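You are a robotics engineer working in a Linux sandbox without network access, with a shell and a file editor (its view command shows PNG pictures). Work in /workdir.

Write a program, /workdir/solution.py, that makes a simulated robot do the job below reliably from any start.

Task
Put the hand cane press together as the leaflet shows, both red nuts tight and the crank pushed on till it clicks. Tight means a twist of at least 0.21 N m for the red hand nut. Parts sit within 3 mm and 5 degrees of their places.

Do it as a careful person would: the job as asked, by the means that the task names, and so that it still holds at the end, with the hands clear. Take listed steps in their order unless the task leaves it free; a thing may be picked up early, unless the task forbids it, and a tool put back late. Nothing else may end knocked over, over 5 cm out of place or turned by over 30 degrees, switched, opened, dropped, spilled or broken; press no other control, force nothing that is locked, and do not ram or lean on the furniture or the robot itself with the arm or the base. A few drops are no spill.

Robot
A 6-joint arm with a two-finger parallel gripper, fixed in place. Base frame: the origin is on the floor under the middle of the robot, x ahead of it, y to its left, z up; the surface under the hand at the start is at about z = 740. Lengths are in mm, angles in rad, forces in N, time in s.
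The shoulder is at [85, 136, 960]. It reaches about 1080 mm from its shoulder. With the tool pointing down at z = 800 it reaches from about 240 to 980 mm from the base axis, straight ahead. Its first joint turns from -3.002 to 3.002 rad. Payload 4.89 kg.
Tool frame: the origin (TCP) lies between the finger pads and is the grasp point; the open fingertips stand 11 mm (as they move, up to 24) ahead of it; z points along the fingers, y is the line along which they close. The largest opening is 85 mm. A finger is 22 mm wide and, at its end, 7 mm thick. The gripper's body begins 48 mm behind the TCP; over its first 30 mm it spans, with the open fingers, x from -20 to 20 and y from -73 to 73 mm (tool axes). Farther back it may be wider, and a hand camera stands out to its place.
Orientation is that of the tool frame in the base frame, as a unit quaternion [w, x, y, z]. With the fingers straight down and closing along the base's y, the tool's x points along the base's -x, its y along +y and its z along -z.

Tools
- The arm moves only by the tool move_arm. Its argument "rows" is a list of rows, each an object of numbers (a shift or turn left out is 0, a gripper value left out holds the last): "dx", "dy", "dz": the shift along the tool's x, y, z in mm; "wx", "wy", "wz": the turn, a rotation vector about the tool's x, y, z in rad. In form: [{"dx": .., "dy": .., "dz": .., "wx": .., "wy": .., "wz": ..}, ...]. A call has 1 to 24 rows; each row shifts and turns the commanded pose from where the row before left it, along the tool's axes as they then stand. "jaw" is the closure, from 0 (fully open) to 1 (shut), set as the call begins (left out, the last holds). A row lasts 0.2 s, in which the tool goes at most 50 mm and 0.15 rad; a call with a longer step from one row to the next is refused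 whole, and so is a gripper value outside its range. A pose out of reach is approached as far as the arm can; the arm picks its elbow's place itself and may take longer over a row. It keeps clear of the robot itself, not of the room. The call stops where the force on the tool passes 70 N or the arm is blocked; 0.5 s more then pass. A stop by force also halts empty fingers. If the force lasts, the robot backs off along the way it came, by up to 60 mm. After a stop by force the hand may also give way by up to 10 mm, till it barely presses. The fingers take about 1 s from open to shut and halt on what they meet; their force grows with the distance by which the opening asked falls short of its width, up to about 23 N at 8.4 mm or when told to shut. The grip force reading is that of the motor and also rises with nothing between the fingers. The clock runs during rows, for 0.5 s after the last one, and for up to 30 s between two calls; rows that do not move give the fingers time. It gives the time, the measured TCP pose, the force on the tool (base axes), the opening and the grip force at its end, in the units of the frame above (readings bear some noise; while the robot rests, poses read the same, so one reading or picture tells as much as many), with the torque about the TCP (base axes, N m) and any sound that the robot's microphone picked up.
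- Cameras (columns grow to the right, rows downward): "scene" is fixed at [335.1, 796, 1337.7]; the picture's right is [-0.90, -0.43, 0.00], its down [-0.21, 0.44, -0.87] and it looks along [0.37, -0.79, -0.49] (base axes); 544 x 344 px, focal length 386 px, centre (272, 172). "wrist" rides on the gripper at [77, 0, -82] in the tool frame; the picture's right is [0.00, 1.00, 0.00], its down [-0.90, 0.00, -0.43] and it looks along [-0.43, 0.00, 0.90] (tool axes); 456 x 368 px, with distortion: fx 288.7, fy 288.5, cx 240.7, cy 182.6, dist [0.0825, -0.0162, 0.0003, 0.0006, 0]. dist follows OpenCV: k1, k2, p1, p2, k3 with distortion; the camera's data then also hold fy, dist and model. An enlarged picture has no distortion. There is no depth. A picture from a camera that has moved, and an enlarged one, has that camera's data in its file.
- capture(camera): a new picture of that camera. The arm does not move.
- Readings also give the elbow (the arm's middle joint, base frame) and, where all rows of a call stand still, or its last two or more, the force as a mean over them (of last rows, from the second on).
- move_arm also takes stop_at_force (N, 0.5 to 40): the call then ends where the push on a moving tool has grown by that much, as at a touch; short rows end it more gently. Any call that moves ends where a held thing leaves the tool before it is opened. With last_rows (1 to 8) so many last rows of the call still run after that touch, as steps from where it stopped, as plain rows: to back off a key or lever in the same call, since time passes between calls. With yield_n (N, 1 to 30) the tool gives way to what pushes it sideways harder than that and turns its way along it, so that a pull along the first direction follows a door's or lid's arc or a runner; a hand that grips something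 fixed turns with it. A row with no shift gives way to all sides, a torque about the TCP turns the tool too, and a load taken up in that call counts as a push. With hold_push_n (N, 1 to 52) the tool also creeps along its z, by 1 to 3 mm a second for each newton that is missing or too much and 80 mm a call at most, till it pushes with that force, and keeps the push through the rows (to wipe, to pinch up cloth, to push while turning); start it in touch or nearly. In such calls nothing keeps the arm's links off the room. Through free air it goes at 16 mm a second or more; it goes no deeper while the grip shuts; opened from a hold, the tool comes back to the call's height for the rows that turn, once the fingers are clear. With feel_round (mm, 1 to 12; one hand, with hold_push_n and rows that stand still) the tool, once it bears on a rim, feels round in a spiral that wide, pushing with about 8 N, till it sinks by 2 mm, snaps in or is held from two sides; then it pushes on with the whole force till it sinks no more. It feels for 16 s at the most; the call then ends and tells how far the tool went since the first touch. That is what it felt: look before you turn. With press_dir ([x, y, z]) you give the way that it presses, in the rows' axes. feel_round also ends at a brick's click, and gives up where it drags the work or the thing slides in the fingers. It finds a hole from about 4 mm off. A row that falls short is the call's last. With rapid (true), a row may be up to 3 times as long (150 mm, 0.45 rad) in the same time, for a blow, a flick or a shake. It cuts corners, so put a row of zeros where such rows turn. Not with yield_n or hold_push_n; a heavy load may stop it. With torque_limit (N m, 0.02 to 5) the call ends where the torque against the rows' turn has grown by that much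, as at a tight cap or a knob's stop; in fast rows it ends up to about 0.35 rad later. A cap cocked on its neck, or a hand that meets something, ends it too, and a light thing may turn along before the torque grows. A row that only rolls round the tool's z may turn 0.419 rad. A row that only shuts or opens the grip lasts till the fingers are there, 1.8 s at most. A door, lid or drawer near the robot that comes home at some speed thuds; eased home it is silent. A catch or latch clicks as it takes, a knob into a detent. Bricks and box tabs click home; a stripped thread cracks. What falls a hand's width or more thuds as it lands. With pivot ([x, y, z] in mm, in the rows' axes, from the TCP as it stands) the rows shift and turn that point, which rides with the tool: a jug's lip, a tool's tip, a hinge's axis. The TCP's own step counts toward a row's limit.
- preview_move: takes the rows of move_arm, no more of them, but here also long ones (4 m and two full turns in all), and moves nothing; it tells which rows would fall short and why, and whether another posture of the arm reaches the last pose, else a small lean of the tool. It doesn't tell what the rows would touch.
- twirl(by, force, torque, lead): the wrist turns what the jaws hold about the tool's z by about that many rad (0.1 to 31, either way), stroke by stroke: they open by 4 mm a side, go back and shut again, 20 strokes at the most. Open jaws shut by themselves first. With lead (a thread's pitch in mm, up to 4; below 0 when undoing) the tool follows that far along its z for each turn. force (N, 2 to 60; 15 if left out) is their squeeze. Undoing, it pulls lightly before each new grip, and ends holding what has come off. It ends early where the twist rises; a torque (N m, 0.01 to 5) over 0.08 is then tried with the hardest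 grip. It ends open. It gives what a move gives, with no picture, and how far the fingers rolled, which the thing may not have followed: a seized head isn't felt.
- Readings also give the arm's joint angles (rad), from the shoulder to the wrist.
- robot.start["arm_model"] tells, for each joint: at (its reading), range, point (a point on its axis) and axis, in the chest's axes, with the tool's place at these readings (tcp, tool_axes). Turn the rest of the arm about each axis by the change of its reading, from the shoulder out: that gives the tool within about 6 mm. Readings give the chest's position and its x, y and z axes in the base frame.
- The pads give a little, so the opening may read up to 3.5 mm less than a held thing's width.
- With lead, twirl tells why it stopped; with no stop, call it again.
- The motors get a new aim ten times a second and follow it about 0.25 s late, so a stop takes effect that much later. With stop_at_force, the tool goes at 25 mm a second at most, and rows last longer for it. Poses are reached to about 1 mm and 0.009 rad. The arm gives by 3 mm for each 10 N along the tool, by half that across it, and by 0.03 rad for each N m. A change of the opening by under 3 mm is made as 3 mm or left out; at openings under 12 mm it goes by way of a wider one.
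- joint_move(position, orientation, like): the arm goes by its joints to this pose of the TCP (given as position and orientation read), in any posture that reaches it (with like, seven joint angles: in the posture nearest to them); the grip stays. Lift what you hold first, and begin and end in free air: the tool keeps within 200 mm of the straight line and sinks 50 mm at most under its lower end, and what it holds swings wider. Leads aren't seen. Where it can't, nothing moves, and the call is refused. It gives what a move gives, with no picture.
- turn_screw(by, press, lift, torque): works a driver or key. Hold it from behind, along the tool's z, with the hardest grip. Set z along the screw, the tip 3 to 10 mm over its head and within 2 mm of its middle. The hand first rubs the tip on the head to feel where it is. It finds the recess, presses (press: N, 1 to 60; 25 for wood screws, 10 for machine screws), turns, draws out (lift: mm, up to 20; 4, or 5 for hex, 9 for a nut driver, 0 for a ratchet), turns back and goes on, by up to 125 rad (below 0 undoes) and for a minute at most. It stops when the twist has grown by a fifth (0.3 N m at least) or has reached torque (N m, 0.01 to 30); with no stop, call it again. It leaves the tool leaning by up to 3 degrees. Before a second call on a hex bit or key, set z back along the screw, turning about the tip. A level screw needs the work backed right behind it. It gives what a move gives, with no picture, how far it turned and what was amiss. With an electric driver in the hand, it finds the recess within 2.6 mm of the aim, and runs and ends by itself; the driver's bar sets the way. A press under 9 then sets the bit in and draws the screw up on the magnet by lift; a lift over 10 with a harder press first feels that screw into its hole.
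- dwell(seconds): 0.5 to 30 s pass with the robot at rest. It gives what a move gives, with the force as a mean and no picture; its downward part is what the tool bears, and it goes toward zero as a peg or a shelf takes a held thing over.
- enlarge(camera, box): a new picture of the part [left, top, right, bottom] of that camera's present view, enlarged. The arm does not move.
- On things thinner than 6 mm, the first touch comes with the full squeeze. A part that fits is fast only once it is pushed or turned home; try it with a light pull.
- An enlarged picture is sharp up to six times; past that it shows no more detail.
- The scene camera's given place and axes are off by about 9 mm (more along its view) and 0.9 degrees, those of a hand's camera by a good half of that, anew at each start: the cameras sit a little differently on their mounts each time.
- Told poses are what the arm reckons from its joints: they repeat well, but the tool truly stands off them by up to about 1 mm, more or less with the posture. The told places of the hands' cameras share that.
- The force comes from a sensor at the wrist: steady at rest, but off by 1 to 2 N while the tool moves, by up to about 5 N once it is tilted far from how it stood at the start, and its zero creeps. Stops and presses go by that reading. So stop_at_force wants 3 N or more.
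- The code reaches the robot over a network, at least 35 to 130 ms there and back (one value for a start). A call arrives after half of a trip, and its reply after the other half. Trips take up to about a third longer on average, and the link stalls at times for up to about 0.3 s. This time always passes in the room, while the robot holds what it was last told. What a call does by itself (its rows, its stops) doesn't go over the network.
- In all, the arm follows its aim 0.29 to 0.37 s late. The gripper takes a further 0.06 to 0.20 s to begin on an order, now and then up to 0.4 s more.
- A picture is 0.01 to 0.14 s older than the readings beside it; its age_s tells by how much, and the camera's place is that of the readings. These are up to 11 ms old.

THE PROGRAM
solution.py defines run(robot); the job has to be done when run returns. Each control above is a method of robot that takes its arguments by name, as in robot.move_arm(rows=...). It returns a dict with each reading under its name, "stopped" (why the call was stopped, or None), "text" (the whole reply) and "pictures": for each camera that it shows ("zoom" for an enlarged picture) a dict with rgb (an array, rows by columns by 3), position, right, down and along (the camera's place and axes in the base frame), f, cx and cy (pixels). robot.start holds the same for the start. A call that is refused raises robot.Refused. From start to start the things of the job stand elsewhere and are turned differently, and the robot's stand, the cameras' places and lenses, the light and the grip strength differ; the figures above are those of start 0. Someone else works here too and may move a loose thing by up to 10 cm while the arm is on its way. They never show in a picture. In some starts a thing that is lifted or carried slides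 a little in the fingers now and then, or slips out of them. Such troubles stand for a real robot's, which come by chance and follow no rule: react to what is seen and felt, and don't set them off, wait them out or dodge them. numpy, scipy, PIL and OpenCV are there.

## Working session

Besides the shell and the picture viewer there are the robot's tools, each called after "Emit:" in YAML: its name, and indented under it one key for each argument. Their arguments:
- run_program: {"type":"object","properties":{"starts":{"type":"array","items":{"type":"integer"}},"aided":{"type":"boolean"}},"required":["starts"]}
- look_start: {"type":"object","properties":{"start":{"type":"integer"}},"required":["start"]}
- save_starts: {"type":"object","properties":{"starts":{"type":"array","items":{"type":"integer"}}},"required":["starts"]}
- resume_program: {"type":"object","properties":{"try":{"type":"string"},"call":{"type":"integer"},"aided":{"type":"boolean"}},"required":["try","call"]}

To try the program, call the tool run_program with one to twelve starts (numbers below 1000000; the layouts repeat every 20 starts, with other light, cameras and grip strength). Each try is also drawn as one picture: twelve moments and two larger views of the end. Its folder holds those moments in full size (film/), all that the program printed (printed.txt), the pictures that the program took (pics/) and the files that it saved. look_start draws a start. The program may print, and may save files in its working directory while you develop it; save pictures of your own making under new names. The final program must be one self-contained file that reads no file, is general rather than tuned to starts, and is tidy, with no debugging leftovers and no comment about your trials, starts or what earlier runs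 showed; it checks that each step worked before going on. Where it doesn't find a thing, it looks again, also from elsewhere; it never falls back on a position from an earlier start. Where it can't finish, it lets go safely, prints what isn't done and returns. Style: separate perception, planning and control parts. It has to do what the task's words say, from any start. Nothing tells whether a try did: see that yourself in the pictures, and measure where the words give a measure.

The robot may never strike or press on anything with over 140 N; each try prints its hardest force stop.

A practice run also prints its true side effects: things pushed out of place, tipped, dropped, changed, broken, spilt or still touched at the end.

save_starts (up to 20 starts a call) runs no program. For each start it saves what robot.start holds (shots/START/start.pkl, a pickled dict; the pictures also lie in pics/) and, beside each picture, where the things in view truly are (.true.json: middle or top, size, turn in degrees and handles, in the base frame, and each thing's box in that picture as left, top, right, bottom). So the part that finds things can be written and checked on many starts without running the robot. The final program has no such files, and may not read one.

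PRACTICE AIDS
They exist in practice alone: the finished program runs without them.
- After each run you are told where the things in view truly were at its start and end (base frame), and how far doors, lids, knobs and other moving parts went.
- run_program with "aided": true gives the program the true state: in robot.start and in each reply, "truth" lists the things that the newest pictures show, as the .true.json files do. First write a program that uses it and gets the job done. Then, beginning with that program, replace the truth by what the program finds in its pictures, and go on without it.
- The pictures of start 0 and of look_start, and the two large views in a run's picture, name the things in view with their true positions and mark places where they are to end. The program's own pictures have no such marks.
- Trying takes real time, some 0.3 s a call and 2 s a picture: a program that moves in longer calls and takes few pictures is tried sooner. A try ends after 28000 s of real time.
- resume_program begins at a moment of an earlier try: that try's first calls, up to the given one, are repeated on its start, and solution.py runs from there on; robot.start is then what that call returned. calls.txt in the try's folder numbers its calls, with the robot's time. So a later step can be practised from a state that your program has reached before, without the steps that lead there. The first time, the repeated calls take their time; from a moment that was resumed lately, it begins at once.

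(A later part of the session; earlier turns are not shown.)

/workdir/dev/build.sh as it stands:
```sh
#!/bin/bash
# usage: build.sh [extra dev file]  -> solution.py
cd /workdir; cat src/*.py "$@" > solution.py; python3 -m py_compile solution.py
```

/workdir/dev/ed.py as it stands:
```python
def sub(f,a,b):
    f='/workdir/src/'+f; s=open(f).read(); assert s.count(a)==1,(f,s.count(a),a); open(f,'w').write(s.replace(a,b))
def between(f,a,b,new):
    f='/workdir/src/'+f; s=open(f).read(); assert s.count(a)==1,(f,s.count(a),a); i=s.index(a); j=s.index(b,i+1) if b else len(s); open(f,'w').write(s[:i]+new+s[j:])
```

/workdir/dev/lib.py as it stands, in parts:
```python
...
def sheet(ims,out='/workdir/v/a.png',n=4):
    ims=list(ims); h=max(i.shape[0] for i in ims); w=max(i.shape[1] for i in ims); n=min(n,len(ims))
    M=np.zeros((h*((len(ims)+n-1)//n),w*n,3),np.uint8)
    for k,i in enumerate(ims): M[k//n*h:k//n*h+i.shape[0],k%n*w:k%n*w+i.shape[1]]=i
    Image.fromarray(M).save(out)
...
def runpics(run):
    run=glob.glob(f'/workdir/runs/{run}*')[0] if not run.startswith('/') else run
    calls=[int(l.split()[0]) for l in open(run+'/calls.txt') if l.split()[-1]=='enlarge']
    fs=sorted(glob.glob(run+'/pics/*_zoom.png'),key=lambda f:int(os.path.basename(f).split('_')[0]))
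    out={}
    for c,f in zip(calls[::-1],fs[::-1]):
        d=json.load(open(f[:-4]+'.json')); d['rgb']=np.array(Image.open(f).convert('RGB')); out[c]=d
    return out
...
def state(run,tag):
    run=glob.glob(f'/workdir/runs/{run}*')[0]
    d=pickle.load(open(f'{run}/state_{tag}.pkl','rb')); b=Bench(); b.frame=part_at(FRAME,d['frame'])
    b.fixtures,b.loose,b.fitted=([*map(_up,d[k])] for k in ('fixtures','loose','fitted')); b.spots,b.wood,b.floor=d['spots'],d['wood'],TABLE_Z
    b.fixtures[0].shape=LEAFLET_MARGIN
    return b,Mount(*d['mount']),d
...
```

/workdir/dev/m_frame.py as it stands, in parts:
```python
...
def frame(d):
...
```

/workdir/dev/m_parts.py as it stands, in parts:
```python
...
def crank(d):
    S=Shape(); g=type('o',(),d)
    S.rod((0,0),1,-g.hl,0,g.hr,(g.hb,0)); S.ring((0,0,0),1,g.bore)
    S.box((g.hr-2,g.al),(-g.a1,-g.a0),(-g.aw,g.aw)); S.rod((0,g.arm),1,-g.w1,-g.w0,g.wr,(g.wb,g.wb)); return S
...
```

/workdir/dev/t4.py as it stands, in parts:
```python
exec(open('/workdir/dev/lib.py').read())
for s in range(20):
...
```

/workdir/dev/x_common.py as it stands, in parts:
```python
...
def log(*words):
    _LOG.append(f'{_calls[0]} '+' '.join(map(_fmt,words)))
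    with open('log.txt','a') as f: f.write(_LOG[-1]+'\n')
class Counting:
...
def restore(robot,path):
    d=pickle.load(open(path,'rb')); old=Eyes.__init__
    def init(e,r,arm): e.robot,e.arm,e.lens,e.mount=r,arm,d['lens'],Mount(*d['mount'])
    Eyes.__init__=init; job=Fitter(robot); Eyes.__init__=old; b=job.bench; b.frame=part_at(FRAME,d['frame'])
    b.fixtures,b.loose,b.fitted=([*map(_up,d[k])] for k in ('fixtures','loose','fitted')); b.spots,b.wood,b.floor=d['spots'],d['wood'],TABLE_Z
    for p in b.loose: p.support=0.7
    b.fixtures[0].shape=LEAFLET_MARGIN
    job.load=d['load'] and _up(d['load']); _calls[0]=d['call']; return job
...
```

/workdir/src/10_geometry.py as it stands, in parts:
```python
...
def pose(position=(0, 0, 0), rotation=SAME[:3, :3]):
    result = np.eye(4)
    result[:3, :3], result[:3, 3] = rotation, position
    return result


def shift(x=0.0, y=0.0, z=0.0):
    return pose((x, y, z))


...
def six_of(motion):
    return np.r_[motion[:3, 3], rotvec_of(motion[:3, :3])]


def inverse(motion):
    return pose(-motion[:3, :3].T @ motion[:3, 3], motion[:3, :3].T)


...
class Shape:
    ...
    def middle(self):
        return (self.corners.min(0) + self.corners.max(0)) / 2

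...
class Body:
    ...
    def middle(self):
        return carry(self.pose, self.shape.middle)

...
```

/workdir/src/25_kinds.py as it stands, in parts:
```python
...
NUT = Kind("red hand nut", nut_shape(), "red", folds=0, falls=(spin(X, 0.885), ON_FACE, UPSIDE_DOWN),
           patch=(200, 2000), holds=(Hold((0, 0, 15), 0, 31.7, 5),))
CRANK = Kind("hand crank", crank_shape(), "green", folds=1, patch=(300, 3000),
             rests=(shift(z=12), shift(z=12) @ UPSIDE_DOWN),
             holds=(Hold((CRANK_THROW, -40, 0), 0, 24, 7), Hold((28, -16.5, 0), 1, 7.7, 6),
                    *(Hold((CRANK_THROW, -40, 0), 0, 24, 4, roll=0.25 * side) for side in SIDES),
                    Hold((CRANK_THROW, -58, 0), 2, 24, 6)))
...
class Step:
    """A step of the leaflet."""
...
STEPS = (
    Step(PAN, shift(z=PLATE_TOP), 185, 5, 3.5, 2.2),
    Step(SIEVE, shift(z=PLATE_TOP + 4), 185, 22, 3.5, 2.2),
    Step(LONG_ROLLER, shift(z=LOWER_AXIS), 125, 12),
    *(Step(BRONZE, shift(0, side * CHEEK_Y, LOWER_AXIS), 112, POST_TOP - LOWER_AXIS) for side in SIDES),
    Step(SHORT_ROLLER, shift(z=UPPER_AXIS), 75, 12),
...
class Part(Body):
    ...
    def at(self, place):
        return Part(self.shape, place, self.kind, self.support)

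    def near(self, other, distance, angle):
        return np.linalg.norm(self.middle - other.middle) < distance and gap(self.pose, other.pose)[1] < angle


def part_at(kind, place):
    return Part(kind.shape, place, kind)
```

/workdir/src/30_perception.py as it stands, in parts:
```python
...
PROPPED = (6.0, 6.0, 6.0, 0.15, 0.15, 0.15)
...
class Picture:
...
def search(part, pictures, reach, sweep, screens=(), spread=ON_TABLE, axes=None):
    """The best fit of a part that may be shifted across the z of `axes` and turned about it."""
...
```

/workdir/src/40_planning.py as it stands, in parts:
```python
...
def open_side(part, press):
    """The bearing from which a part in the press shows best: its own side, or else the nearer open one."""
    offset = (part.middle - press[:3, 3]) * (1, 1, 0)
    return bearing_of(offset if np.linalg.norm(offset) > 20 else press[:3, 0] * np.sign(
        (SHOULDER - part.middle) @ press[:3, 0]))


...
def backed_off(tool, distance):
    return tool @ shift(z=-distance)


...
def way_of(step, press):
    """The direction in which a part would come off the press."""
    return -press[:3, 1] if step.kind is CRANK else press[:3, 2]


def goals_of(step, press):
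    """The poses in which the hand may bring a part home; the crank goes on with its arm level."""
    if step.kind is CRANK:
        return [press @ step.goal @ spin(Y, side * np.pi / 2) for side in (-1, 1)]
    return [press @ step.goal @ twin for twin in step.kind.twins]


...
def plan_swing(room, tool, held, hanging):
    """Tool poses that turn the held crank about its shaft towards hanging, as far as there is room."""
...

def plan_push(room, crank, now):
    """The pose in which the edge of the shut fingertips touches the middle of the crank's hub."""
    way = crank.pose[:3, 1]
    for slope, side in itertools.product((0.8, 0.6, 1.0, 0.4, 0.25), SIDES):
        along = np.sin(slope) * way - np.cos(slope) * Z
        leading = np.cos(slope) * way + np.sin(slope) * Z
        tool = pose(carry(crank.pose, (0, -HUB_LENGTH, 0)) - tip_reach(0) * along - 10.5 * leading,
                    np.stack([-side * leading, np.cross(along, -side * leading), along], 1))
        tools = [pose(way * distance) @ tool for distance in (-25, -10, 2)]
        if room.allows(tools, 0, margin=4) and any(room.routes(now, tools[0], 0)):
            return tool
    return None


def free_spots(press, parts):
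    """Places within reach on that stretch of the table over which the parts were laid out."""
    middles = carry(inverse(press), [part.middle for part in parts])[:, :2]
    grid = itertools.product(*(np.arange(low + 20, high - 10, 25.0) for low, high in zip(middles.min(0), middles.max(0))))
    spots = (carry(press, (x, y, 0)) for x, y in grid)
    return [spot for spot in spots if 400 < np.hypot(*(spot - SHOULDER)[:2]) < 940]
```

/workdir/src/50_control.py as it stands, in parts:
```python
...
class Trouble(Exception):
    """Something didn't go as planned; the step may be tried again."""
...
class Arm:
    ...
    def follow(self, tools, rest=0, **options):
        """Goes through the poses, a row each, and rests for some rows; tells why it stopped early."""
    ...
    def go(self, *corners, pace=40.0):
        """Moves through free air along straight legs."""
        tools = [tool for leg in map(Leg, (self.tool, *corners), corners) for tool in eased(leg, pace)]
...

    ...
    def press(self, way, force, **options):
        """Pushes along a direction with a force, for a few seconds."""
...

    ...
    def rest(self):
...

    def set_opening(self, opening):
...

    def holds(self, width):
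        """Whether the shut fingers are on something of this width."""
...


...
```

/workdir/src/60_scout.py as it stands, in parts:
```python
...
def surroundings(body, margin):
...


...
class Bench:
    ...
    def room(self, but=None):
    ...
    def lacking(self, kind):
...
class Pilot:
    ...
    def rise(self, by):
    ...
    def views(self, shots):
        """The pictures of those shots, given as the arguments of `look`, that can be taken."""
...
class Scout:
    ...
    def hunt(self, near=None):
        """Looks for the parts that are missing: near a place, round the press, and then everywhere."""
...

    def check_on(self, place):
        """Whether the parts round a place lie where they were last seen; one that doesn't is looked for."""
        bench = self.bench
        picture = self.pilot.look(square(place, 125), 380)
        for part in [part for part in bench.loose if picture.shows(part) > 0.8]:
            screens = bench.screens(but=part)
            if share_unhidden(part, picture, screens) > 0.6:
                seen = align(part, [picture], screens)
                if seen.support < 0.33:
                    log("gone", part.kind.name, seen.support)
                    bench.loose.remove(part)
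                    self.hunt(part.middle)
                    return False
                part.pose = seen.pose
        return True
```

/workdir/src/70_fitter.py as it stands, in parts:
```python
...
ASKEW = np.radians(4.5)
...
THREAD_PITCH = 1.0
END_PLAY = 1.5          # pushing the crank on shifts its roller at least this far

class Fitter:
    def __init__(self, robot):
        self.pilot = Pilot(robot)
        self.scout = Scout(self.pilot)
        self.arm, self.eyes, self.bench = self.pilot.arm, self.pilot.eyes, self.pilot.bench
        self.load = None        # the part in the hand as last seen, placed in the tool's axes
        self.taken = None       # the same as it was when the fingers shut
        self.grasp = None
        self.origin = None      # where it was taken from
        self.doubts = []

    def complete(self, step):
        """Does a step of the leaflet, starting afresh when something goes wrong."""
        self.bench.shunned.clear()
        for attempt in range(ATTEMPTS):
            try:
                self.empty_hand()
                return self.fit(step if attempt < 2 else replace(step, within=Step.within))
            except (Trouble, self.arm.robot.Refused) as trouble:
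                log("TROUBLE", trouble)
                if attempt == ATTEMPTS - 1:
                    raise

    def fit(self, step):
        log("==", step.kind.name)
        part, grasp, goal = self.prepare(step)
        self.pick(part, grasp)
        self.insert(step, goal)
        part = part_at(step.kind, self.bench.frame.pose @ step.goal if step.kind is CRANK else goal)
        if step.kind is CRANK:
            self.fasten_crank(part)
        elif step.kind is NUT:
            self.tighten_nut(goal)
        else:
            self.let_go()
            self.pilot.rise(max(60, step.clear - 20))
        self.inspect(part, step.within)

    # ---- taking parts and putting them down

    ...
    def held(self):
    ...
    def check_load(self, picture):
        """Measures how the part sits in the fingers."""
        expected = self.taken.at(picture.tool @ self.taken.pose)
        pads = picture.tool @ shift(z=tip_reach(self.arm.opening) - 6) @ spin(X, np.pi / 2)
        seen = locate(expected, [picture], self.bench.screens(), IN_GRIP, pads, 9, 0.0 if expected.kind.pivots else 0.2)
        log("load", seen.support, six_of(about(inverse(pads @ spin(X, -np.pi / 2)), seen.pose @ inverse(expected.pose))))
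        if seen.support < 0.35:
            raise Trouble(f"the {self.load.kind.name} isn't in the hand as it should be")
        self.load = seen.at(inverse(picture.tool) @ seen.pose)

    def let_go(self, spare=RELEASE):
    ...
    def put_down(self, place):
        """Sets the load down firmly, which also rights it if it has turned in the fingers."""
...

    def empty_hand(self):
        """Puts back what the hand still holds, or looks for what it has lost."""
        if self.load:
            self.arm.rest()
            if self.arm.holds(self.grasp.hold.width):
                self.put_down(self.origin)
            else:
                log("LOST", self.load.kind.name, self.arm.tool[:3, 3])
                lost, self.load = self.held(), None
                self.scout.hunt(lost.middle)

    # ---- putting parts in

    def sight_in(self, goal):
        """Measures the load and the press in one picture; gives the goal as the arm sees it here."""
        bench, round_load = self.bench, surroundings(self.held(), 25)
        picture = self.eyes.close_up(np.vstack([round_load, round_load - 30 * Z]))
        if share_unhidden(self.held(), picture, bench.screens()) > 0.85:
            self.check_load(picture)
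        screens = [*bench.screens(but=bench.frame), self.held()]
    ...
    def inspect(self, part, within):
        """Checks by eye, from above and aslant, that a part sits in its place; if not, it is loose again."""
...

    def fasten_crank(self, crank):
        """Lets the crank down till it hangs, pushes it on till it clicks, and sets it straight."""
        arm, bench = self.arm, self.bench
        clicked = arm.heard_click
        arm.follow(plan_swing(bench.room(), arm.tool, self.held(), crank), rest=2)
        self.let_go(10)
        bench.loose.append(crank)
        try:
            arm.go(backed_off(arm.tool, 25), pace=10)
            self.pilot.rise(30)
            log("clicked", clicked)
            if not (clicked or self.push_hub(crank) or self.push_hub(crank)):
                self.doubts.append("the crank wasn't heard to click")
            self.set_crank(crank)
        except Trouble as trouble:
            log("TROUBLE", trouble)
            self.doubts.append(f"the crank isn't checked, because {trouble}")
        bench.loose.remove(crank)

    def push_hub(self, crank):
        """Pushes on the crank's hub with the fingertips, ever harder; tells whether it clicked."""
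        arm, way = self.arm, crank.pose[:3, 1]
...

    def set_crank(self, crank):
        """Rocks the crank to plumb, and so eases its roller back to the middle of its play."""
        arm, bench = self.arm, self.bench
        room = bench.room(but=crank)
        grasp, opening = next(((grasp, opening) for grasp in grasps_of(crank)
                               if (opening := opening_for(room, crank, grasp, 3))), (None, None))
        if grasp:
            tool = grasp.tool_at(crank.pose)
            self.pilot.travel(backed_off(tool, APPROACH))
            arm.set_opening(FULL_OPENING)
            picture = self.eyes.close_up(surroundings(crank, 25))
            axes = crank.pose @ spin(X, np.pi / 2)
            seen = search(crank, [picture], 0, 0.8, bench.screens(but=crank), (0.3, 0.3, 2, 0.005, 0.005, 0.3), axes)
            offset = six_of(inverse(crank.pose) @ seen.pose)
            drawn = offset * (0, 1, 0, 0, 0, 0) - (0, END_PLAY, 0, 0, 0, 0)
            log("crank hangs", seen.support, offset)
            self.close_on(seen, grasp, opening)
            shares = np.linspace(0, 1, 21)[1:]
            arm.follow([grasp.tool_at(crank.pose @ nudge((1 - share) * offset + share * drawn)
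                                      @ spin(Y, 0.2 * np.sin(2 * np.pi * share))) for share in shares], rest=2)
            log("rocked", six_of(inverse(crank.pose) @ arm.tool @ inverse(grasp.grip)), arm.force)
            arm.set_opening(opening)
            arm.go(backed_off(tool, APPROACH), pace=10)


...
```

```bash
cd /workdir && cat > /tmp/e6.py <<'E'
exec(open('/workdir/dev/ed.py').read())
P='40_planning.py'; F='70_fitter.py'
between(P,'def plan_push(','def free_spots','')
between(F,'    def fasten_crank(','    def set_crank','''    def fasten_crank(self, crank):
        """Pushes the crank on till it clicks, lets it down to hang and sets it straight; gives what is in doubt."""
        arm, bench, way = self.arm, self.bench, crank.pose[:3, 1]
        for force in CRANK_PUSHES:
            if not arm.heard_click:
                arm.press(way, force)
                log("push", force, six_of(inverse(crank.pose) @ self.held().pose)[:3], arm.force)
                arm.press(way, 1)
                log("eased", six_of(inverse(crank.pose) @ self.held().pose)[:3], arm.force)
        doubts = [] if arm.heard_click else ["the crank wasn't heard to click"]
        arm.follow(plan_swing(bench.room(), arm.tool, self.held(), crank), rest=2)
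        self.let_go(10)
        bench.loose.append(crank)
        with suppress(Trouble):
            arm.go(backed_off(arm.tool, 25), pace=10)
            self.pilot.rise(30)
            self.set_crank(crank)
        bench.loose.remove(crank)
        return doubts

''')
sub(F,'''END_PLAY = 1.5 ''','''CRANK_PUSHES = (20, 35, 50)     # N; tried in turn if the crank doesn't click at a touch
END_PLAY = 1.5 ''')
sub(F,'''        if step.kind is CRANK:
            self.fasten_crank(part)
''','''        doubts = []
        if step.kind is CRANK:
            doubts = self.fasten_crank(part)
''')
sub(F,'''        self.inspect(part, step.within)
''','''        self.inspect(part, step.within)
        self.doubts += doubts
''')
sub(F,'''            offset = six_of(inverse(crank.pose) @ seen.pose)
''','''            if seen.support < 0.35:
                raise Trouble("the crank isn't on its shaft")
            offset = six_of(inverse(crank.pose) @ seen.pose)
''')
E
python3 /tmp/e6.py; sed -i 's/ push{plan_push([^}]*}//' dev/t9.py; grep -n "HUB_LENGTH" src/*.py | cut -c1-90
cat > dev/x_c.py <<'E'
def run(robot):
    job = restore(Counting(robot), '/workdir/runs/027_start103/state_12.pkl'); b = job.bench
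    feel = Arm.feel
    def short(arm, target, force, gentle=(0, 0)):
        if gentle == (16, 18): target = pose(-(12 + 4.5) * b.frame.pose[:3, 1]) @ target
        return feel(arm, target, force, gentle)
    Arm.feel = short
    job.complete(STEPS[12]); job.pilot.rise(100); print(job.doubts)
E
dev/build.sh dev/x_common.py dev/x_c.py; head -3 runs/027_start103/calls.txt; tail -2 runs/027_start103/calls.txt; grep -n "dwell" runs/027_start103/calls.txt | head -3
```

```text
src/20_parts.py:22:HUB_LENGTH = 27.0
src/20_parts.py:149:    shape = Shape().rod((0, 0), 1, (-HUB_LENGTH, 0), 12, (2, 0))
1 0.1 s capture
2 0.2 s preview_move
3 4.4 s move_arm
1030 2106.6 s move_arm
1031 2106.7 s enlarge
284:284 504.4 s dwell
503:503 1084.5 s dwell
```

Emit:
resume_program:
  try: "027_start103"
  call: 579
  aided: true

```text
start 103: the program ran to its end; ended at 1477 s after 43 calls; force stops 0; side effects: none; picture: runs/028_start103/film.png
truly, at the start (base frame, mm): juice pan middle [776.0, 233.0, 753.0], turned -123.0 degrees; juice sieve middle [850.0, 418.0, 758.0], turned 73.0 degrees; long-shaft roller middle [541.0, 376.0, 780.0], turned -165.0 degrees; short-shaft roller middle [619.0, 410.0, 780.0], turned -165.0 degrees; bronze bearing middle [592.0, 136.0, 765.0], turned 139.0 degrees; nylon bearing middle [618.0, -254.0, 760.0], turned -152.0 degrees; bronze bearing middle [474.0, -12.0, 765.0], turned -16.0 degrees; nylon bearing middle [536.0, 144.0, 760.0], turned 6.0 degrees; top bridge middle [566.0, -101.0, 752.0], turned 77.0 degrees; feed guard middle [830.0, -245.0, 789.0], turned -93.0 degrees; red hand nut middle [563.0, 71.0, 750.0], turned -124.0 degrees; red hand nut middle [706.0, -45.0, 750.0], turned 143.0 degrees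; hand crank middle [810.0, -120.0, 752.0], turned -142.0 degrees; roller cradle middle [580.0, 392.0, 760.0], turned -75.0 degrees
truly, at the end (base frame, mm): juice pan middle [690.0, 94.0, 763.0], turned -90.0 degrees; juice sieve middle [690.0, 95.0, 772.0], turned 89.0 degrees; long-shaft roller middle [690.0, 90.0, 817.0], turned 0.0 degrees; short-shaft roller middle [690.0, 103.0, 867.0], turned -180.0 degrees; bronze bearing middle [690.0, 34.0, 843.0], turned 90.0 degrees; nylon bearing middle [690.0, 158.0, 888.0], turned -90.0 degrees; nylon bearing middle [690.0, 33.0, 888.0], turned -90.0 degrees; top bridge middle [690.0, 95.0, 920.0], turned 90.0 degrees; feed guard middle [651.0, 95.0, 843.0], turned -90.0 degrees; red hand nut middle [716.0, 157.0, 926.0], turned -100.0 degrees; red hand nut middle [664.0, 33.0, 926.0], turned 136.0 degrees; hand crank middle [691.0, -24.0, 789.0], turned 180.0 degrees; guard stand middle [830.0, -245.0, 753.0], turned -93.0 degrees; cane press leaflet middle [974.0, 81.0, 873.0], turned -88.0 degrees
[]
```

```bash
cd /workdir && tail -14 runs/028_start103/log.txt | cut -c1-130; awk '$1>=580' runs/027_start103/log.txt | grep -E "SOUND| in \[" | head; for f in runs/02[016]_*/log.txt; do grep -A1 "heard: snap" $f | grep " in " | sed -E 's/.* in \[([^|]*)\|[^]]*\] (\[[^]]*\]).*/\1\2/' ; done | tr '\n' ';'
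```

```text
591 lifted [-0.5 0.7 -0.8] (-0.10 -0.08 0.02)
592 load 0.73 [0.0 -0.3 0.0 | 0.2 0.1 0.4]
595 load 0.71 [-0.1 -0.2 0.2 | 0.3 0.0 0.4]
595 press 0.00 [0.0 0.0 0.0 | 0.0 0.0 0.0]
596 settled [-0.1 -22.8 -0.1 | 0.1 0.0 0.1] [0.2 0.0 -0.2]
597 in [0.1 -5.3 -0.2 | -0.0 -0.1 0.2] [-0.2 -0.4 -1.2] (-0.03 -0.06 0.02)
598 SOUND heard: snap
598 push 20 [1.0 2.2 1.3] [2.8 -20.5 -1.2]
599 eased [0.6 1.9 0.1] [-0.7 0.3 -1.4]
609 crank hangs 0.61 [0.2 1.2 0.3 | -0.0 -0.8 0.3]
613 gripped 24.10 [0.1 0.3 -0.1 | 0.0 0.1 0.1] [0.5 -0.3 1.0] 22.50
614 rocked [0.4 -0.2 0.8 | 0.1 -0.2 0.1] [0.7 0.1 0.7]
621 placed 0.52 (0.59 0.44) [0.3 -0.6 0.6 | 0.2 -0.8 0.4] 1.07
621 cpu 3
600 in [-0.2 -3.9 -0.5 | -0.1 0.0 0.0] [0.3 0.3 0.1] (-0.06 0.04 0.04)
678 in [-0.4 -3.7 0.3 | 0.1 -0.1 -0.2] [-0.4 1.1 -1.5] (-0.21 -0.08 0.02)
0.2 1.3 -1.1 [-0.8 -2.2 -1.9];0.6 1.6 -1.2 [-0.3 -1.5 -2.1];0.1 1.6 -1.1 [1.3 -2.6 -2.7];0.3 1.8 -1.3 [-0.2 -1.7 -3.4];0.5 1.2 -0.6 [-0.2 -2.6 -1.2];0.4 1.1 -0.3 [0.6 2.3 -2.5];0.8 2.1 -0.0 [0.5 -1.8 -1.5];0.2 2.3 -1.1 [0.0 -0.9 -2.4];0.6 1.3 -0.1 [-0.1 -0.5 -0.4];0.4 1.5 -0.4 [-1.4 0.8 -2.3];0.4 1.2 -1.2 [-0.4 -1.0 -0.7];0.4 1.3 -0.8 [-0.4 -1.8 -2.4];-0.3 1.2 -0.2 [-1.7 -1.2 -0.6];0.2 1.6 -0.7 [0.6 -1.3 -3.1];0.4 2.4 -1.2 [0.4 -0.9 -2.0];0.4 1.9 -0.9 [0.0 1.6 -2.4];0.2 2.2 -0.8 [0.0 -1.5 -1.5];1.0 2.6 -0.4 [0.8 -1.5 -2.3];0.8 1.8 -1.1 [0.3 -3.7 -2.2];
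```

```bash
cd /workdir && cat > /tmp/e7.py <<'E'
exec(open('/workdir/dev/ed.py').read())
S='60_scout.py'; F='70_fitter.py'
sub(S,'''    def check_on(self, place):''','''    def find_in_press(self, place, highest):
        """A lost part that has fallen into its place, or has caught on the way there; or None."""
        screens, side = self.bench.screens(), open_side(place, self.bench.frame.pose)
        outline = surroundings(place.at(shift(z=highest / 2) @ place.pose), 20 + highest / 2)
        pictures = list(self.pilot.views([(outline, 300), *((outline, 280, side + by, 0.4) for by in (0.7, -0.7))]))
        fits = [search(place.at(shift(z=up) @ place.pose), pictures, 12, 0.12, screens, PROPPED)
                for up in np.arange(0, highest, 6) if pictures]
        log("in press", [fit.support for fit in fits])
        return max((fit for fit in fits if fit.support > 0.45), key=lambda fit: fit.support, default=None)

    def check_on(self, place):''')
sub(F,'''                self.empty_hand()
                return self.fit(step if attempt < 2 else replace(step, within=Step.within))
''','''                if not self.recover(step):
                    self.fit(step if attempt < 2 else replace(step, within=Step.within))
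                return
''')
between(F,'    def empty_hand(self):','    # ---- putting parts in','''    def recover(self, step):
        """Puts back what the hand still holds, or looks for what it has lost; True if that sits in its place."""
        bench = self.bench
        if not self.load:
            return False
        self.arm.rest()
        if self.arm.holds(self.grasp.hold.width):
            self.put_down(self.origin)
            return False
        log("LOST", self.load.kind.name, self.arm.tool[:3, 3])
        lost, self.load = self.held(), None
        self.scout.hunt(lost.middle)
        place = part_at(step.kind, bench.frame.pose @ step.goal)
        if bench.lacking(step.kind) and (seen := self.scout.find_in_press(place, step.entry + 12)):
            log("seen in press", seen.support, six_of(inverse(place.pose) @ seen.pose))
            if step.kind not in (NUT, CRANK) and place.near(seen, step.within, ASKEW):
                self.inspect(place, step.within)
                return True
            bench.loose.append(seen)
        return False

''')
E
python3 /tmp/e7.py; cat > dev/x_f.py <<'E'


_sight = Fitter.sight_in; _insert = Fitter.insert; _plan = {}
def insert(self, step, goal):
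    n = len(self.bench.fitted)
    if 'rng' not in _plan:
        _plan['rng'] = np.random.default_rng(int(abs(self.bench.frame.middle[1]) * 1000)); _plan['todo'] = {i for i in range(13) if _plan['rng'].random() < SHARE[i]}
    _plan['now'] = n in _plan['todo']; _plan['todo'].discard(n); _plan['step'] = step
    _insert(self, step, goal)
def sight_in(self, goal):
    place = _sight(self, goal)
    if _plan.pop('now', False):
        arm, step = self.arm, _plan['step']; up = _plan['rng'].uniform(max(5, step.entry - 15), min(step.clear, step.entry + 60))
        arm.go(pose(way_of(step, self.bench.frame.pose) * up) @ place @ inverse(self.load.pose), pace=10)
        arm.follow([], rest=3, jaw=float(1 - (self.grasp.hold.width + 4) / 85)); log('DROP', step.kind.name, up)
        arm.go(shift(z=45) @ arm.tool); arm.set_opening(0)
        raise Trouble('dropped on purpose')
    return place
Fitter.insert = insert; Fitter.sight_in = sight_in
SHARE = [0.3, 0.3, 0.3, 0.25, 0.25, 0.3, 0.25, 0.25, 0.4, 0.6, 0.4, 0.4, 0.4]
E
dev/build.sh dev/x_common.py dev/x_f.py
```

```text
(no output)
```

Emit:
run_program:
  starts: [102,104,109,113]
  aided: true

```text
start 102: the program ran to its end; ended at 717 s after 445 calls; force stops 0; side effects: none; picture: runs/029_start102/film.png
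truly, at the start (base frame, mm): juice pan middle [952.0, 171.0, 753.0], turned 68.0 degrees; juice sieve middle [880.0, 399.0, 758.0], turned -152.0 degrees; long-shaft roller middle [666.0, 274.0, 780.0], turned -172.0 degrees; short-shaft roller middle [747.0, 298.0, 780.0], turned -172.0 degrees; bronze bearing middle [675.0, -5.0, 765.0], turned 78.0 degrees; nylon bearing middle [695.0, -122.0, 760.0], turned 92.0 degrees; bronze bearing middle [663.0, -370.0, 765.0], turned -47.0 degrees; nylon bearing middle [639.0, -197.0, 760.0], turned 138.0 degrees; top bridge middle [793.0, -365.0, 752.0], turned 76.0 degrees; feed guard middle [969.0, -363.0, 789.0], turned -62.0 degrees; red hand nut middle [721.0, -180.0, 750.0], turned -51.0 degrees; red hand nut middle [819.0, 156.0, 750.0], turned -68.0 degrees; hand crank middle [966.0, -200.0, 752.0], turned -154.0 degrees
truly, at the end (base frame, mm): juice pan middle [839.0, -4.0, 763.0], turned -90.0 degrees; juice sieve middle [831.0, -2.0, 788.0], turned -89.0 degrees; long-shaft roller middle [666.0, 274.0, 780.0], turned -172.0 degrees; short-shaft roller middle [747.0, 298.0, 780.0], turned -172.0 degrees; bronze bearing middle [675.0, -5.0, 765.0], turned 78.0 degrees; nylon bearing middle [695.0, -122.0, 760.0], turned 92.0 degrees; bronze bearing middle [663.0, -370.0, 765.0], turned -47.0 degrees; nylon bearing middle [639.0, -197.0, 760.0], turned 138.0 degrees; top bridge middle [793.0, -365.0, 752.0], turned 76.0 degrees; feed guard middle [969.0, -363.0, 789.0], turned -62.0 degrees; red hand nut middle [721.0, -180.0, 750.0], turned -51.0 degrees; red hand nut middle [819.0, 156.0, 750.0], turned -68.0 degrees; hand crank middle [966.0, -200.0, 752.0], turned -154.0 degrees
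Stopped because the juice sieve is nowhere to be seen. Not fitted: juice sieve, long-shaft roller, bronze bearing, bronze bearing, short-shaft roller, nylon bearing, nylon bearing, feed guard, top bridge, red hand nut, red hand nut, hand crank.

start 104: the program ran to its end; ended at 1535 s after 787 calls; force stops 0; side effects: none; picture: runs/029_start104/film.png
truly, at the start (base frame, mm): juice pan middle [883.0, 268.0, 753.0], turned 157.0 degrees; juice sieve middle [887.0, 471.0, 758.0], turned -92.0 degrees; long-shaft roller middle [651.0, 399.0, 780.0], turned -171.0 degrees; short-shaft roller middle [732.0, 425.0, 780.0], turned -171.0 degrees; bronze bearing middle [606.0, -131.0, 765.0], turned 104.0 degrees; nylon bearing middle [772.0, -39.0, 760.0], turned -173.0 degrees; bronze bearing middle [686.0, -25.0, 765.0], turned -132.0 degrees; nylon bearing middle [610.0, -255.0, 760.0], turned -93.0 degrees; top bridge middle [724.0, -194.0, 752.0], turned -126.0 degrees; feed guard middle [882.0, -219.0, 789.0], turned -95.0 degrees; red hand nut middle [649.0, 80.0, 750.0], turned -75.0 degrees; red hand nut middle [694.0, 232.0, 750.0], turned -65.0 degrees; hand crank middle [891.0, -40.0, 752.0], turned -124.0 degrees
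truly, at the end (base frame, mm): juice pan middle [789.0, 94.0, 763.0], turned 90.0 degrees; juice sieve middle [790.0, 94.0, 772.0], turned -90.0 degrees; long-shaft roller middle [790.0, 90.0, 817.0], turned 180.0 degrees; short-shaft roller middle [790.0, 102.0, 867.0], turned 180.0 degrees; bronze bearing middle [790.0, 157.0, 843.0], turned 90.0 degrees; nylon bearing middle [790.0, 157.0, 888.0], turned 90.0 degrees; bronze bearing middle [790.0, 33.0, 843.0], turned -90.0 degrees; nylon bearing middle [790.0, 33.0, 888.0], turned -90.0 degrees; top bridge middle [791.0, 95.0, 920.0], turned -90.0 degrees; feed guard middle [750.0, 94.0, 843.0], turned -90.0 degrees; red hand nut middle [816.0, 157.0, 926.0], turned -62.0 degrees; red hand nut middle [816.0, 157.0, 946.0], turned -43.0 degrees; hand crank middle [891.0, -40.0, 752.0], turned -124.0 degrees
Stopped because the hand can't take the red hand nut. Not fitted: red hand nut, hand crank.

start 109: the program ran to its end; ended at 2287 s after 1115 calls; force stops 0; side effects: none; picture: runs/029_start109/film.png
truly, at the start (base frame, mm): juice pan middle [780.0, 332.0, 753.0], turned 129.0 degrees; juice sieve middle [803.0, 496.0, 758.0], turned -35.0 degrees; long-shaft roller middle [524.0, 305.0, 780.0], turned -173.0 degrees; short-shaft roller middle [606.0, 328.0, 780.0], turned -173.0 degrees; bronze bearing middle [506.0, -194.0, 765.0], turned -137.0 degrees; nylon bearing middle [694.0, -61.0, 760.0], turned 104.0 degrees; bronze bearing middle [534.0, -1.0, 765.0], turned -169.0 degrees; nylon bearing middle [742.0, -209.0, 760.0], turned 180.0 degrees; top bridge middle [620.0, -189.0, 752.0], turned -75.0 degrees; feed guard middle [831.0, -171.0, 789.0], turned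 -62.0 degrees; red hand nut middle [688.0, 12.0, 750.0], turned -23.0 degrees; red hand nut middle [840.0, 123.0, 750.0], turned 83.0 degrees; hand crank middle [795.0, -32.0, 752.0], turned -150.0 degrees
truly, at the end (base frame, mm): juice pan middle [690.0, 144.0, 763.0], turned 90.0 degrees; juice sieve middle [689.0, 145.0, 772.0], turned -90.0 degrees; long-shaft roller middle [690.0, 140.0, 817.0], turned 0.0 degrees; short-shaft roller middle [690.0, 152.0, 867.0], turned 180.0 degrees; bronze bearing middle [690.0, 83.0, 843.0], turned 91.0 degrees; nylon bearing middle [690.0, 207.0, 888.0], turned 90.0 degrees; nylon bearing middle [690.0, 83.0, 888.0], turned 90.0 degrees; top bridge middle [690.0, 145.0, 920.0], turned -90.0 degrees; feed guard middle [650.0, 145.0, 843.0], turned -90.0 degrees; red hand nut middle [664.0, 83.0, 926.0], turned 7.0 degrees; red hand nut middle [716.0, 207.0, 926.0], turned 44.0 degrees; hand crank middle [691.0, 26.0, 789.0], turned -180.0 degrees; guard stand middle [831.0, -171.0, 753.0], turned -62.0 degrees; cane press leaflet middle [986.0, 88.0, 873.0], turned -90.0 degrees
The press is together: both nuts are tight and the crank has clicked on.

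start 113: the program ran to its end; ended at 833 s after 482 calls; force stops 0; side effects: none; picture: runs/029_start113/film.png
truly, at the start (base frame, mm): juice pan middle [763.0, 287.0, 753.0], turned -172.0 degrees; juice sieve middle [859.0, 533.0, 758.0], turned -83.0 degrees; long-shaft roller middle [522.0, 393.0, 780.0], turned -175.0 degrees; short-shaft roller middle [604.0, 413.0, 780.0], turned -175.0 degrees; bronze bearing middle [595.0, 0.0, 765.0], turned 66.0 degrees; nylon bearing middle [652.0, -194.0, 760.0], turned -35.0 degrees; bronze bearing middle [589.0, 117.0, 765.0], turned 113.0 degrees; nylon bearing middle [611.0, -88.0, 760.0], turned 10.0 degrees; top bridge middle [545.0, -217.0, 752.0], turned 81.0 degrees; feed guard middle [810.0, -243.0, 789.0], turned -66.0 degrees; red hand nut middle [810.0, 137.0, 750.0], turned 118.0 degrees; red hand nut middle [527.0, -57.0, 750.0], turned 34.0 degrees; hand crank middle [715.0, -79.0, 752.0], turned -162.0 degrees
truly, at the end (base frame, mm): juice pan middle [690.0, 96.0, 763.0], turned -90.0 degrees; juice sieve middle [690.0, 95.0, 772.0], turned -90.0 degrees; long-shaft roller middle [690.0, 90.0, 818.0], turned 180.0 degrees; short-shaft roller middle [691.0, 102.0, 867.0], turned 180.0 degrees; bronze bearing middle [690.0, 157.0, 843.0], turned 90.0 degrees; nylon bearing middle [690.0, 33.0, 888.0], turned -90.0 degrees; bronze bearing middle [690.0, 33.0, 843.0], turned 90.0 degrees; nylon bearing middle [690.0, 157.0, 888.0], turned 90.0 degrees; top bridge middle [545.0, -217.0, 752.0], turned 81.0 degrees; feed guard middle [651.0, 94.0, 843.0], turned -90.0 degrees; red hand nut middle [810.0, 137.0, 750.0], turned 118.0 degrees; red hand nut middle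 [527.0, -57.0, 750.0], turned 34.0 degrees; hand crank middle [715.0, -79.0, 752.0], turned -162.0 degrees
Stopped because the hand can't take the feed guard. Not fitted: feed guard, top bridge, red hand nut, red hand nut, hand crank.
```

```bash
cd /workdir; for s in 102 104 109 113; do echo "--- $s"; grep -E "DROP|TROUBLE|SHORT|touch|gone|detour|in press|SLIP|left the|lead .*\]$" runs/029_start$s/log.txt | awk '$1>115' | grep -v "on purpose" | sed -E 's/-0.0 /0 /g; s/lead [a-z]* [0-9]* /found/; s/red hand //; s/ bearing//; s/-shaft roller//; s/detour to.*/detour/; s/stopped in row//; s/: the held thing.*/ SLIP/' | uniq -f1 | cut -c1-80 | tr '\n' ';' | sed 's/;\([0-9]* DROP\)/\n\1/g'; echo; done
```

```text
--- 102
162 DROP juice sieve 20.73;263 in press (0.49 0.56 0.45 0.46 0.38 0.33);263 seen in press 0.56 [-3.2 2.3 3.6 | 1.2 -0.1 -0.2];287 TROUBLE the juice sieve doesn't go in;366 TROUBLE the juice sieve isn't where it was;444 TROUBLE the juice sieve is nowhere to be seen;
--- 104
162 DROP juice sieve 76.10;263 in press (0.81 0.81 0.57 0.43 0.41 0.34);263 seen in press 0.81 [-9.3 -0.4 4.9 | -0.2 5.3 0.8]
338 DROP bronze 83.74;429 in press (0.63 0.63 0.40 0.39 0.32 0.29 0.30 0.22 0.25 0.26 0.27 0.26 0.29 0;429 seen in press 0.63 [0.1 -0.9 -1.1 | -0.5 -0.1 -0.0]
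627 DROP nut 17.18;718 in press (0.80 0.82 0.82 0.83 0.36);718 seen in press 0.83 [0.0 -0.5 7.3 | -1.5 0.5 -4.5];771 TROUBLE the hand can't take the nut;
--- 109
116 STOP  7 SLIP;116 TROUBLE a move was  7 SLIP;125 found[781.6 337.5 770.0] juice pan [0 0 1.0 741.2];198 STOP  7 SLIP;198 TROUBLE a move was  7 SLIP;201 STOP  4 SLIP;216 found[520.9 313.4 770.0] long [0 0 1.0 779.4];261 STOP  17 SLIP;261 TROUBLE a move was  17 SLIP;335 found[594.8 -226.4 770.0] bronze [-0.3 0.8 0.5 754.4];365 detour
433 DROP short 71.91;578 in press (0.72 0.72 0.36 0.28);578 seen in press 0.72 [-0.4 -0.3 -0.7 | 0 -0.5 -0.1]
690 DROP top bridge 24.66;782 in press (0.78 0.78 0.78 0.36 0.30 0.27);782 seen in press 0.78 [-0.3 -0.3 -0.1 | -0.2 -0.2 0.3]
804 DROP nut 17.58;895 in press (0.79 0.79 0.79 0.79 0.25);895 seen in press 0.79 [0.1 0.1 7.8 | -0.2 -0.3 -4.9]
947 DROP nut 16.16;1038 in press (0.39 0.77 0.78 0.30 0.28);1038 seen in press 0.78 [-0.7 0.2 7.6 | 0.3 0.7 1.0];
--- 113
246 DROP bronze 104.17;338 in press (0.66 0.66 0.32 0.16 0.22 0.15 0.15 0.14 0.15 0.17 0.18 0.16 0.19 0;338 seen in press 0.66 [0.3 0.8 -0.8 | 0.5 -0.4 -0.3]
448 DROP feed guard 60.21;466 found[447.9 62.0 770.0] feed guard [-1.0 0.0 -0.1 742.9];469 TROUBLE the hand can't take the feed guard;
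```

```bash
cd /workdir && awk '($1>=150 && $1<=166) || ($1>=263 && $1<=300) || ($1>355 && $1<368)' runs/029_start102/log.txt | grep -v hunt | cut -c1-125; cat > dev/t29.py <<'E'
exec(open('/workdir/dev/lib.py').read())
run='029_start102'; b,m,d=state(run,1); P=runpics(run); pt=np.array([839.,-4,775])
ims=[]
for c in [c for c in sorted(P) if 255<c<305]:
    p=Picture(P[c],m,85); im=cv2.resize(p.rgb.astype(np.uint8),None,fx=0.6,fy=0.6)[::-1,::-1].copy(); cv2.putText(im,str(c),(3,12),0,0.45,(255,255,0),1); ims.append(im)
sheet(ims[:10],n=5)
E
python3 dev/t29.py
```

```text
150 seen 0.72 [1.0 1.4 -1.0 | 0.1 -0.0 -0.1]
154 gripped 4.10 [0.1 0.1 0.1 | 0.0 0.5 -0.0] [0.1 -0.2 0.0] 37.80
155 lifted [0.1 0.0 -0.7] (-0.02 -0.01 -0.01)
156 load 0.74 [-0.1 -0.1 0.1 | -0.3 -0.1 -0.0]
160 load 0.77 [-0.1 -0.1 -0.0 | -0.7 -0.1 -0.1]
160 press 0.62 [0.1 0.3 0.1 | 0.0 -0.0 0.0]
162 DROP juice sieve 20.73
164 TROUBLE dropped on purpose
165 LOST juice sieve [892.7 -6.4 870.5]
263 in press (0.49 0.56 0.45 0.46 0.38 0.33)
263 seen in press 0.56 [-3.2 2.3 3.6 | 1.2 -0.1 -0.2]
263 == juice sieve
266 grasp Hold(centre=(-52, 0, 31), closing=0, width=3, depth=5, rock=0.0, roll=0.0) 0.26 25.00
269 seen 0.69 [-0.0 1.7 -0.1 | 0.0 0.0 -0.1]
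273 gripped 4.10 [0.2 -0.4 0.5 | 0.2 0.3 -0.0] [0.6 -0.3 0.0] 36.80
274 lifted [0.5 -0.3 -1.0] (0.05 0.11 -0.01)
275 load 0.74 [0.1 -0.7 0.3 | 1.0 0.1 0.3]
278 load 0.82 [-1.0 -0.5 2.7 | -0.1 -0.0 -0.3]
278 press 0.73 [-0.2 0.2 0.2 | 0.0 0.0 -0.0]
281 press 0.80 [-0.3 0.0 0.2 | -0.0 0.0 -0.1]
284 settled [0.1 -0.5 27.0 | 0.0 -0.1 -0.3] [1.1 -0.2 -0.8]
285 in [0.3 -0.5 9.6 | 0.0 -0.1 -0.3] [0.7 -0.2 0.5] (0.04 0.07 0.01)
287 TROUBLE the juice sieve doesn't go in
292 down [0.3 -1.0 7.5 | 0.2 -0.3 0.5]
294 == juice sieve
298 grasp Hold(centre=(-52, 0, 31), closing=0, width=3, depth=5, rock=0.0, roll=0.0) 0.26 25.00
357 down [1.7 7.1 20.7 | 0.5 -1.2 0.3]
359 == juice sieve
363 grasp Hold(centre=(-52, 0, 31), closing=0, width=3, depth=5, rock=0.0, roll=0.0) 0.26 25.00
366 seen 0.38 [3.0 -4.7 0.1 | -0.0 -0.0 -2.7]
366 TROUBLE the juice sieve isn't where it was
366 == juice sieve
```

View /workdir/v/a.png

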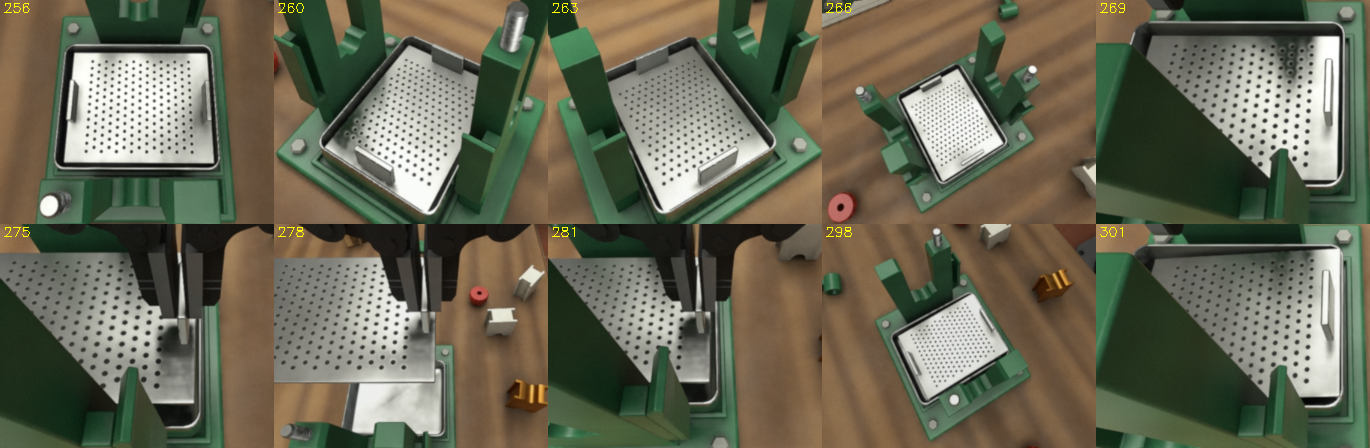

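```bash
cd /workdir && for f in runs/0{20,21,26,29}_*/log.txt; do awk '/== juice pan/{s=1} /== juice sieve/{s=2} /== long/{exit} s==1&&/ placed /{p=$0} s==2&&/ in \[/&&!q{q=$0} s==2&&/ placed /&&!r{r=$0} END{sub(/.*\) /,"",p); sub(/\].*/,"]",p); sub(/.* in /,"",q); sub(/ \|.*/,"]",q); sub(/.*\) /,"",r); sub(/ \|.*\]/,"]",r); print substr(FILENAME,6,3),substr(FILENAME,15,3),p,q,r}' $f; done | sed -E 's/-0\.0/0/g; s/\| [^ ]+ [^ ]+ /|/' | paste - - | cut -c1-170
```

```text
020 112 [1.2 -1.1 -0.2 |0.0] [-0.6 -0.3 -0.1] [-0.8 -0.5 0] 1.09	020 113 [0.5 0.5 -0.3 |-0.5] [-0.3 0.8 -0.7] [-0.9 0.6 -0.1] 1.13
020 116 [0.2 0.4 0.2 |-0.3] [-0.7 -0.4 0.8] [-0.4 -0.1 -0.2] 0.41	020 117 [0.0 -0.4 0.0 |0.1] [-0.3 0 1.0] [-0.6 -0.1 -0.3] 0.68
020 126 [0.5 -0.3 0.2 |0.4] [0.1 -0.2 -0.7] [-0.6 0.2 -0.5] 0.94	020 131 [0.4 -0.9 0.3 |0.3] [-0.6 0.2 -0.4] [-0.4 0.1 -0.2] 0.59
021 118 [0.5 0.1 1.1 |-0.2] [-0.2 0.3 0.0] [0.2 0.8 0] 0.84	021 119 [0.2 0.2 -0.7 |-0.1] [0.5 0.3 -0.3] [0.4 -0.1 -0.6] 0.76
021 121 [0.2 -0.7 -0.3 |-0.2] [0.3 -0.1 -0.4] [0.2 0.4 -0.5] 0.68	021 122 [-0.1 -0.6 -0.2 |-0.4] [-0.2 0.5 0] [-0.8 -0.2 -0.2] 0.79
021 123 [0.8 -0.8 -0.1 |0.1] [0 0.4 0.1] [-0.6 -0.4 0] 0.75	021 127 [-0.2 -0.5 -0.3 |-0.5] [0.4 0 0.1] [0.3 0.2 -0.6] 0.71
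021 128 [-0.3 -1.0 0 |0.1] [-0.9 0.2 0.3] [-0.8 0.3 -0.2] 0.99	021 134 [0.4 -0.6 0.6 |-0.1] [0.3 -0.8 8.9] [0.9 -1.4 1.2] 1.87
021 135 [-0.1 0.1 0.3 |0.2] [0.9 -0.7 -0.2] [0.6 -1.2 -0.2] 1.25	021 140 [0.2 -0.4 -0.4 |0.0] [0.0 -0.1 -0.4] [-0.1 -0.2 -0.7] 0.72
021 146 [0.2 0.6 0.0 |-0.4] [-0.2 0.7 -0.4] [-0.5 1.0 -0.1] 1.06	021 151 [0.3 -0.3 0.7 |-0.1] [0.9 -0.8 -0.8] [1.2 -1.0 -0.4] 1.50
026 100 [1.1 -1.0 -0.4 |0] [0.5 0 -0.4] [-0.1 0.1 0.0] 0.12	026 101 [0.2 -0.8 -0.5 |-0.2] [0.6 0.0 -0.4] [0.9 0.5 0.0] 1.14
026 103 [-0.4 -1.3 -0.3 |0.0] [0.1 -0.1 -0.3] [0.3 -0.3 0] 0.24	026 105 [-0.4 -0.2 -0.5 |-0.2] [-0.3 0.7 0.4] [-0.1 -0.3 -0.7] 0.75
026 106 [0.0 -1.0 -0.4 |0.2] [0.0 -0.5 -1.2] [-0.3 -1.2 -0.4] 1.24	026 110 [0 -0.6 0.1 |-0.2] [-0.2 0.1 0.2] [-0.3 0 -0.3] 0.44
026 112 [-0.5 0.4 -0.1 |-0.6] [-0.2 0.3 -0.1] [0 0.2 -0.5] 0.53	026 117 [0.7 -0.5 -0.8 |0.1] [0 -0.2 1.1] [-0.2 -0.2 -0.2] 0.38
029 102 [-0.6 -0.9 -0.3 |-0.3] [0.3 -0.5 9.6] 	029 104 [-0.2 -1.0 0.1 |0.0] [0.1 -0.6 -0.6] [0.1 -0.9 0.1] 0.94
029 109 [0.2 -1.4 -0.6 |0.0] [-0.1 -0.3 0] [-0.7 -0.8 -0.5] 1.24	029 113 [-0.1 1.1 -0.5 |-0.1] [0.5 -0.3 -0.3] [-0.3 -0.3 -0.4] 0.58
```

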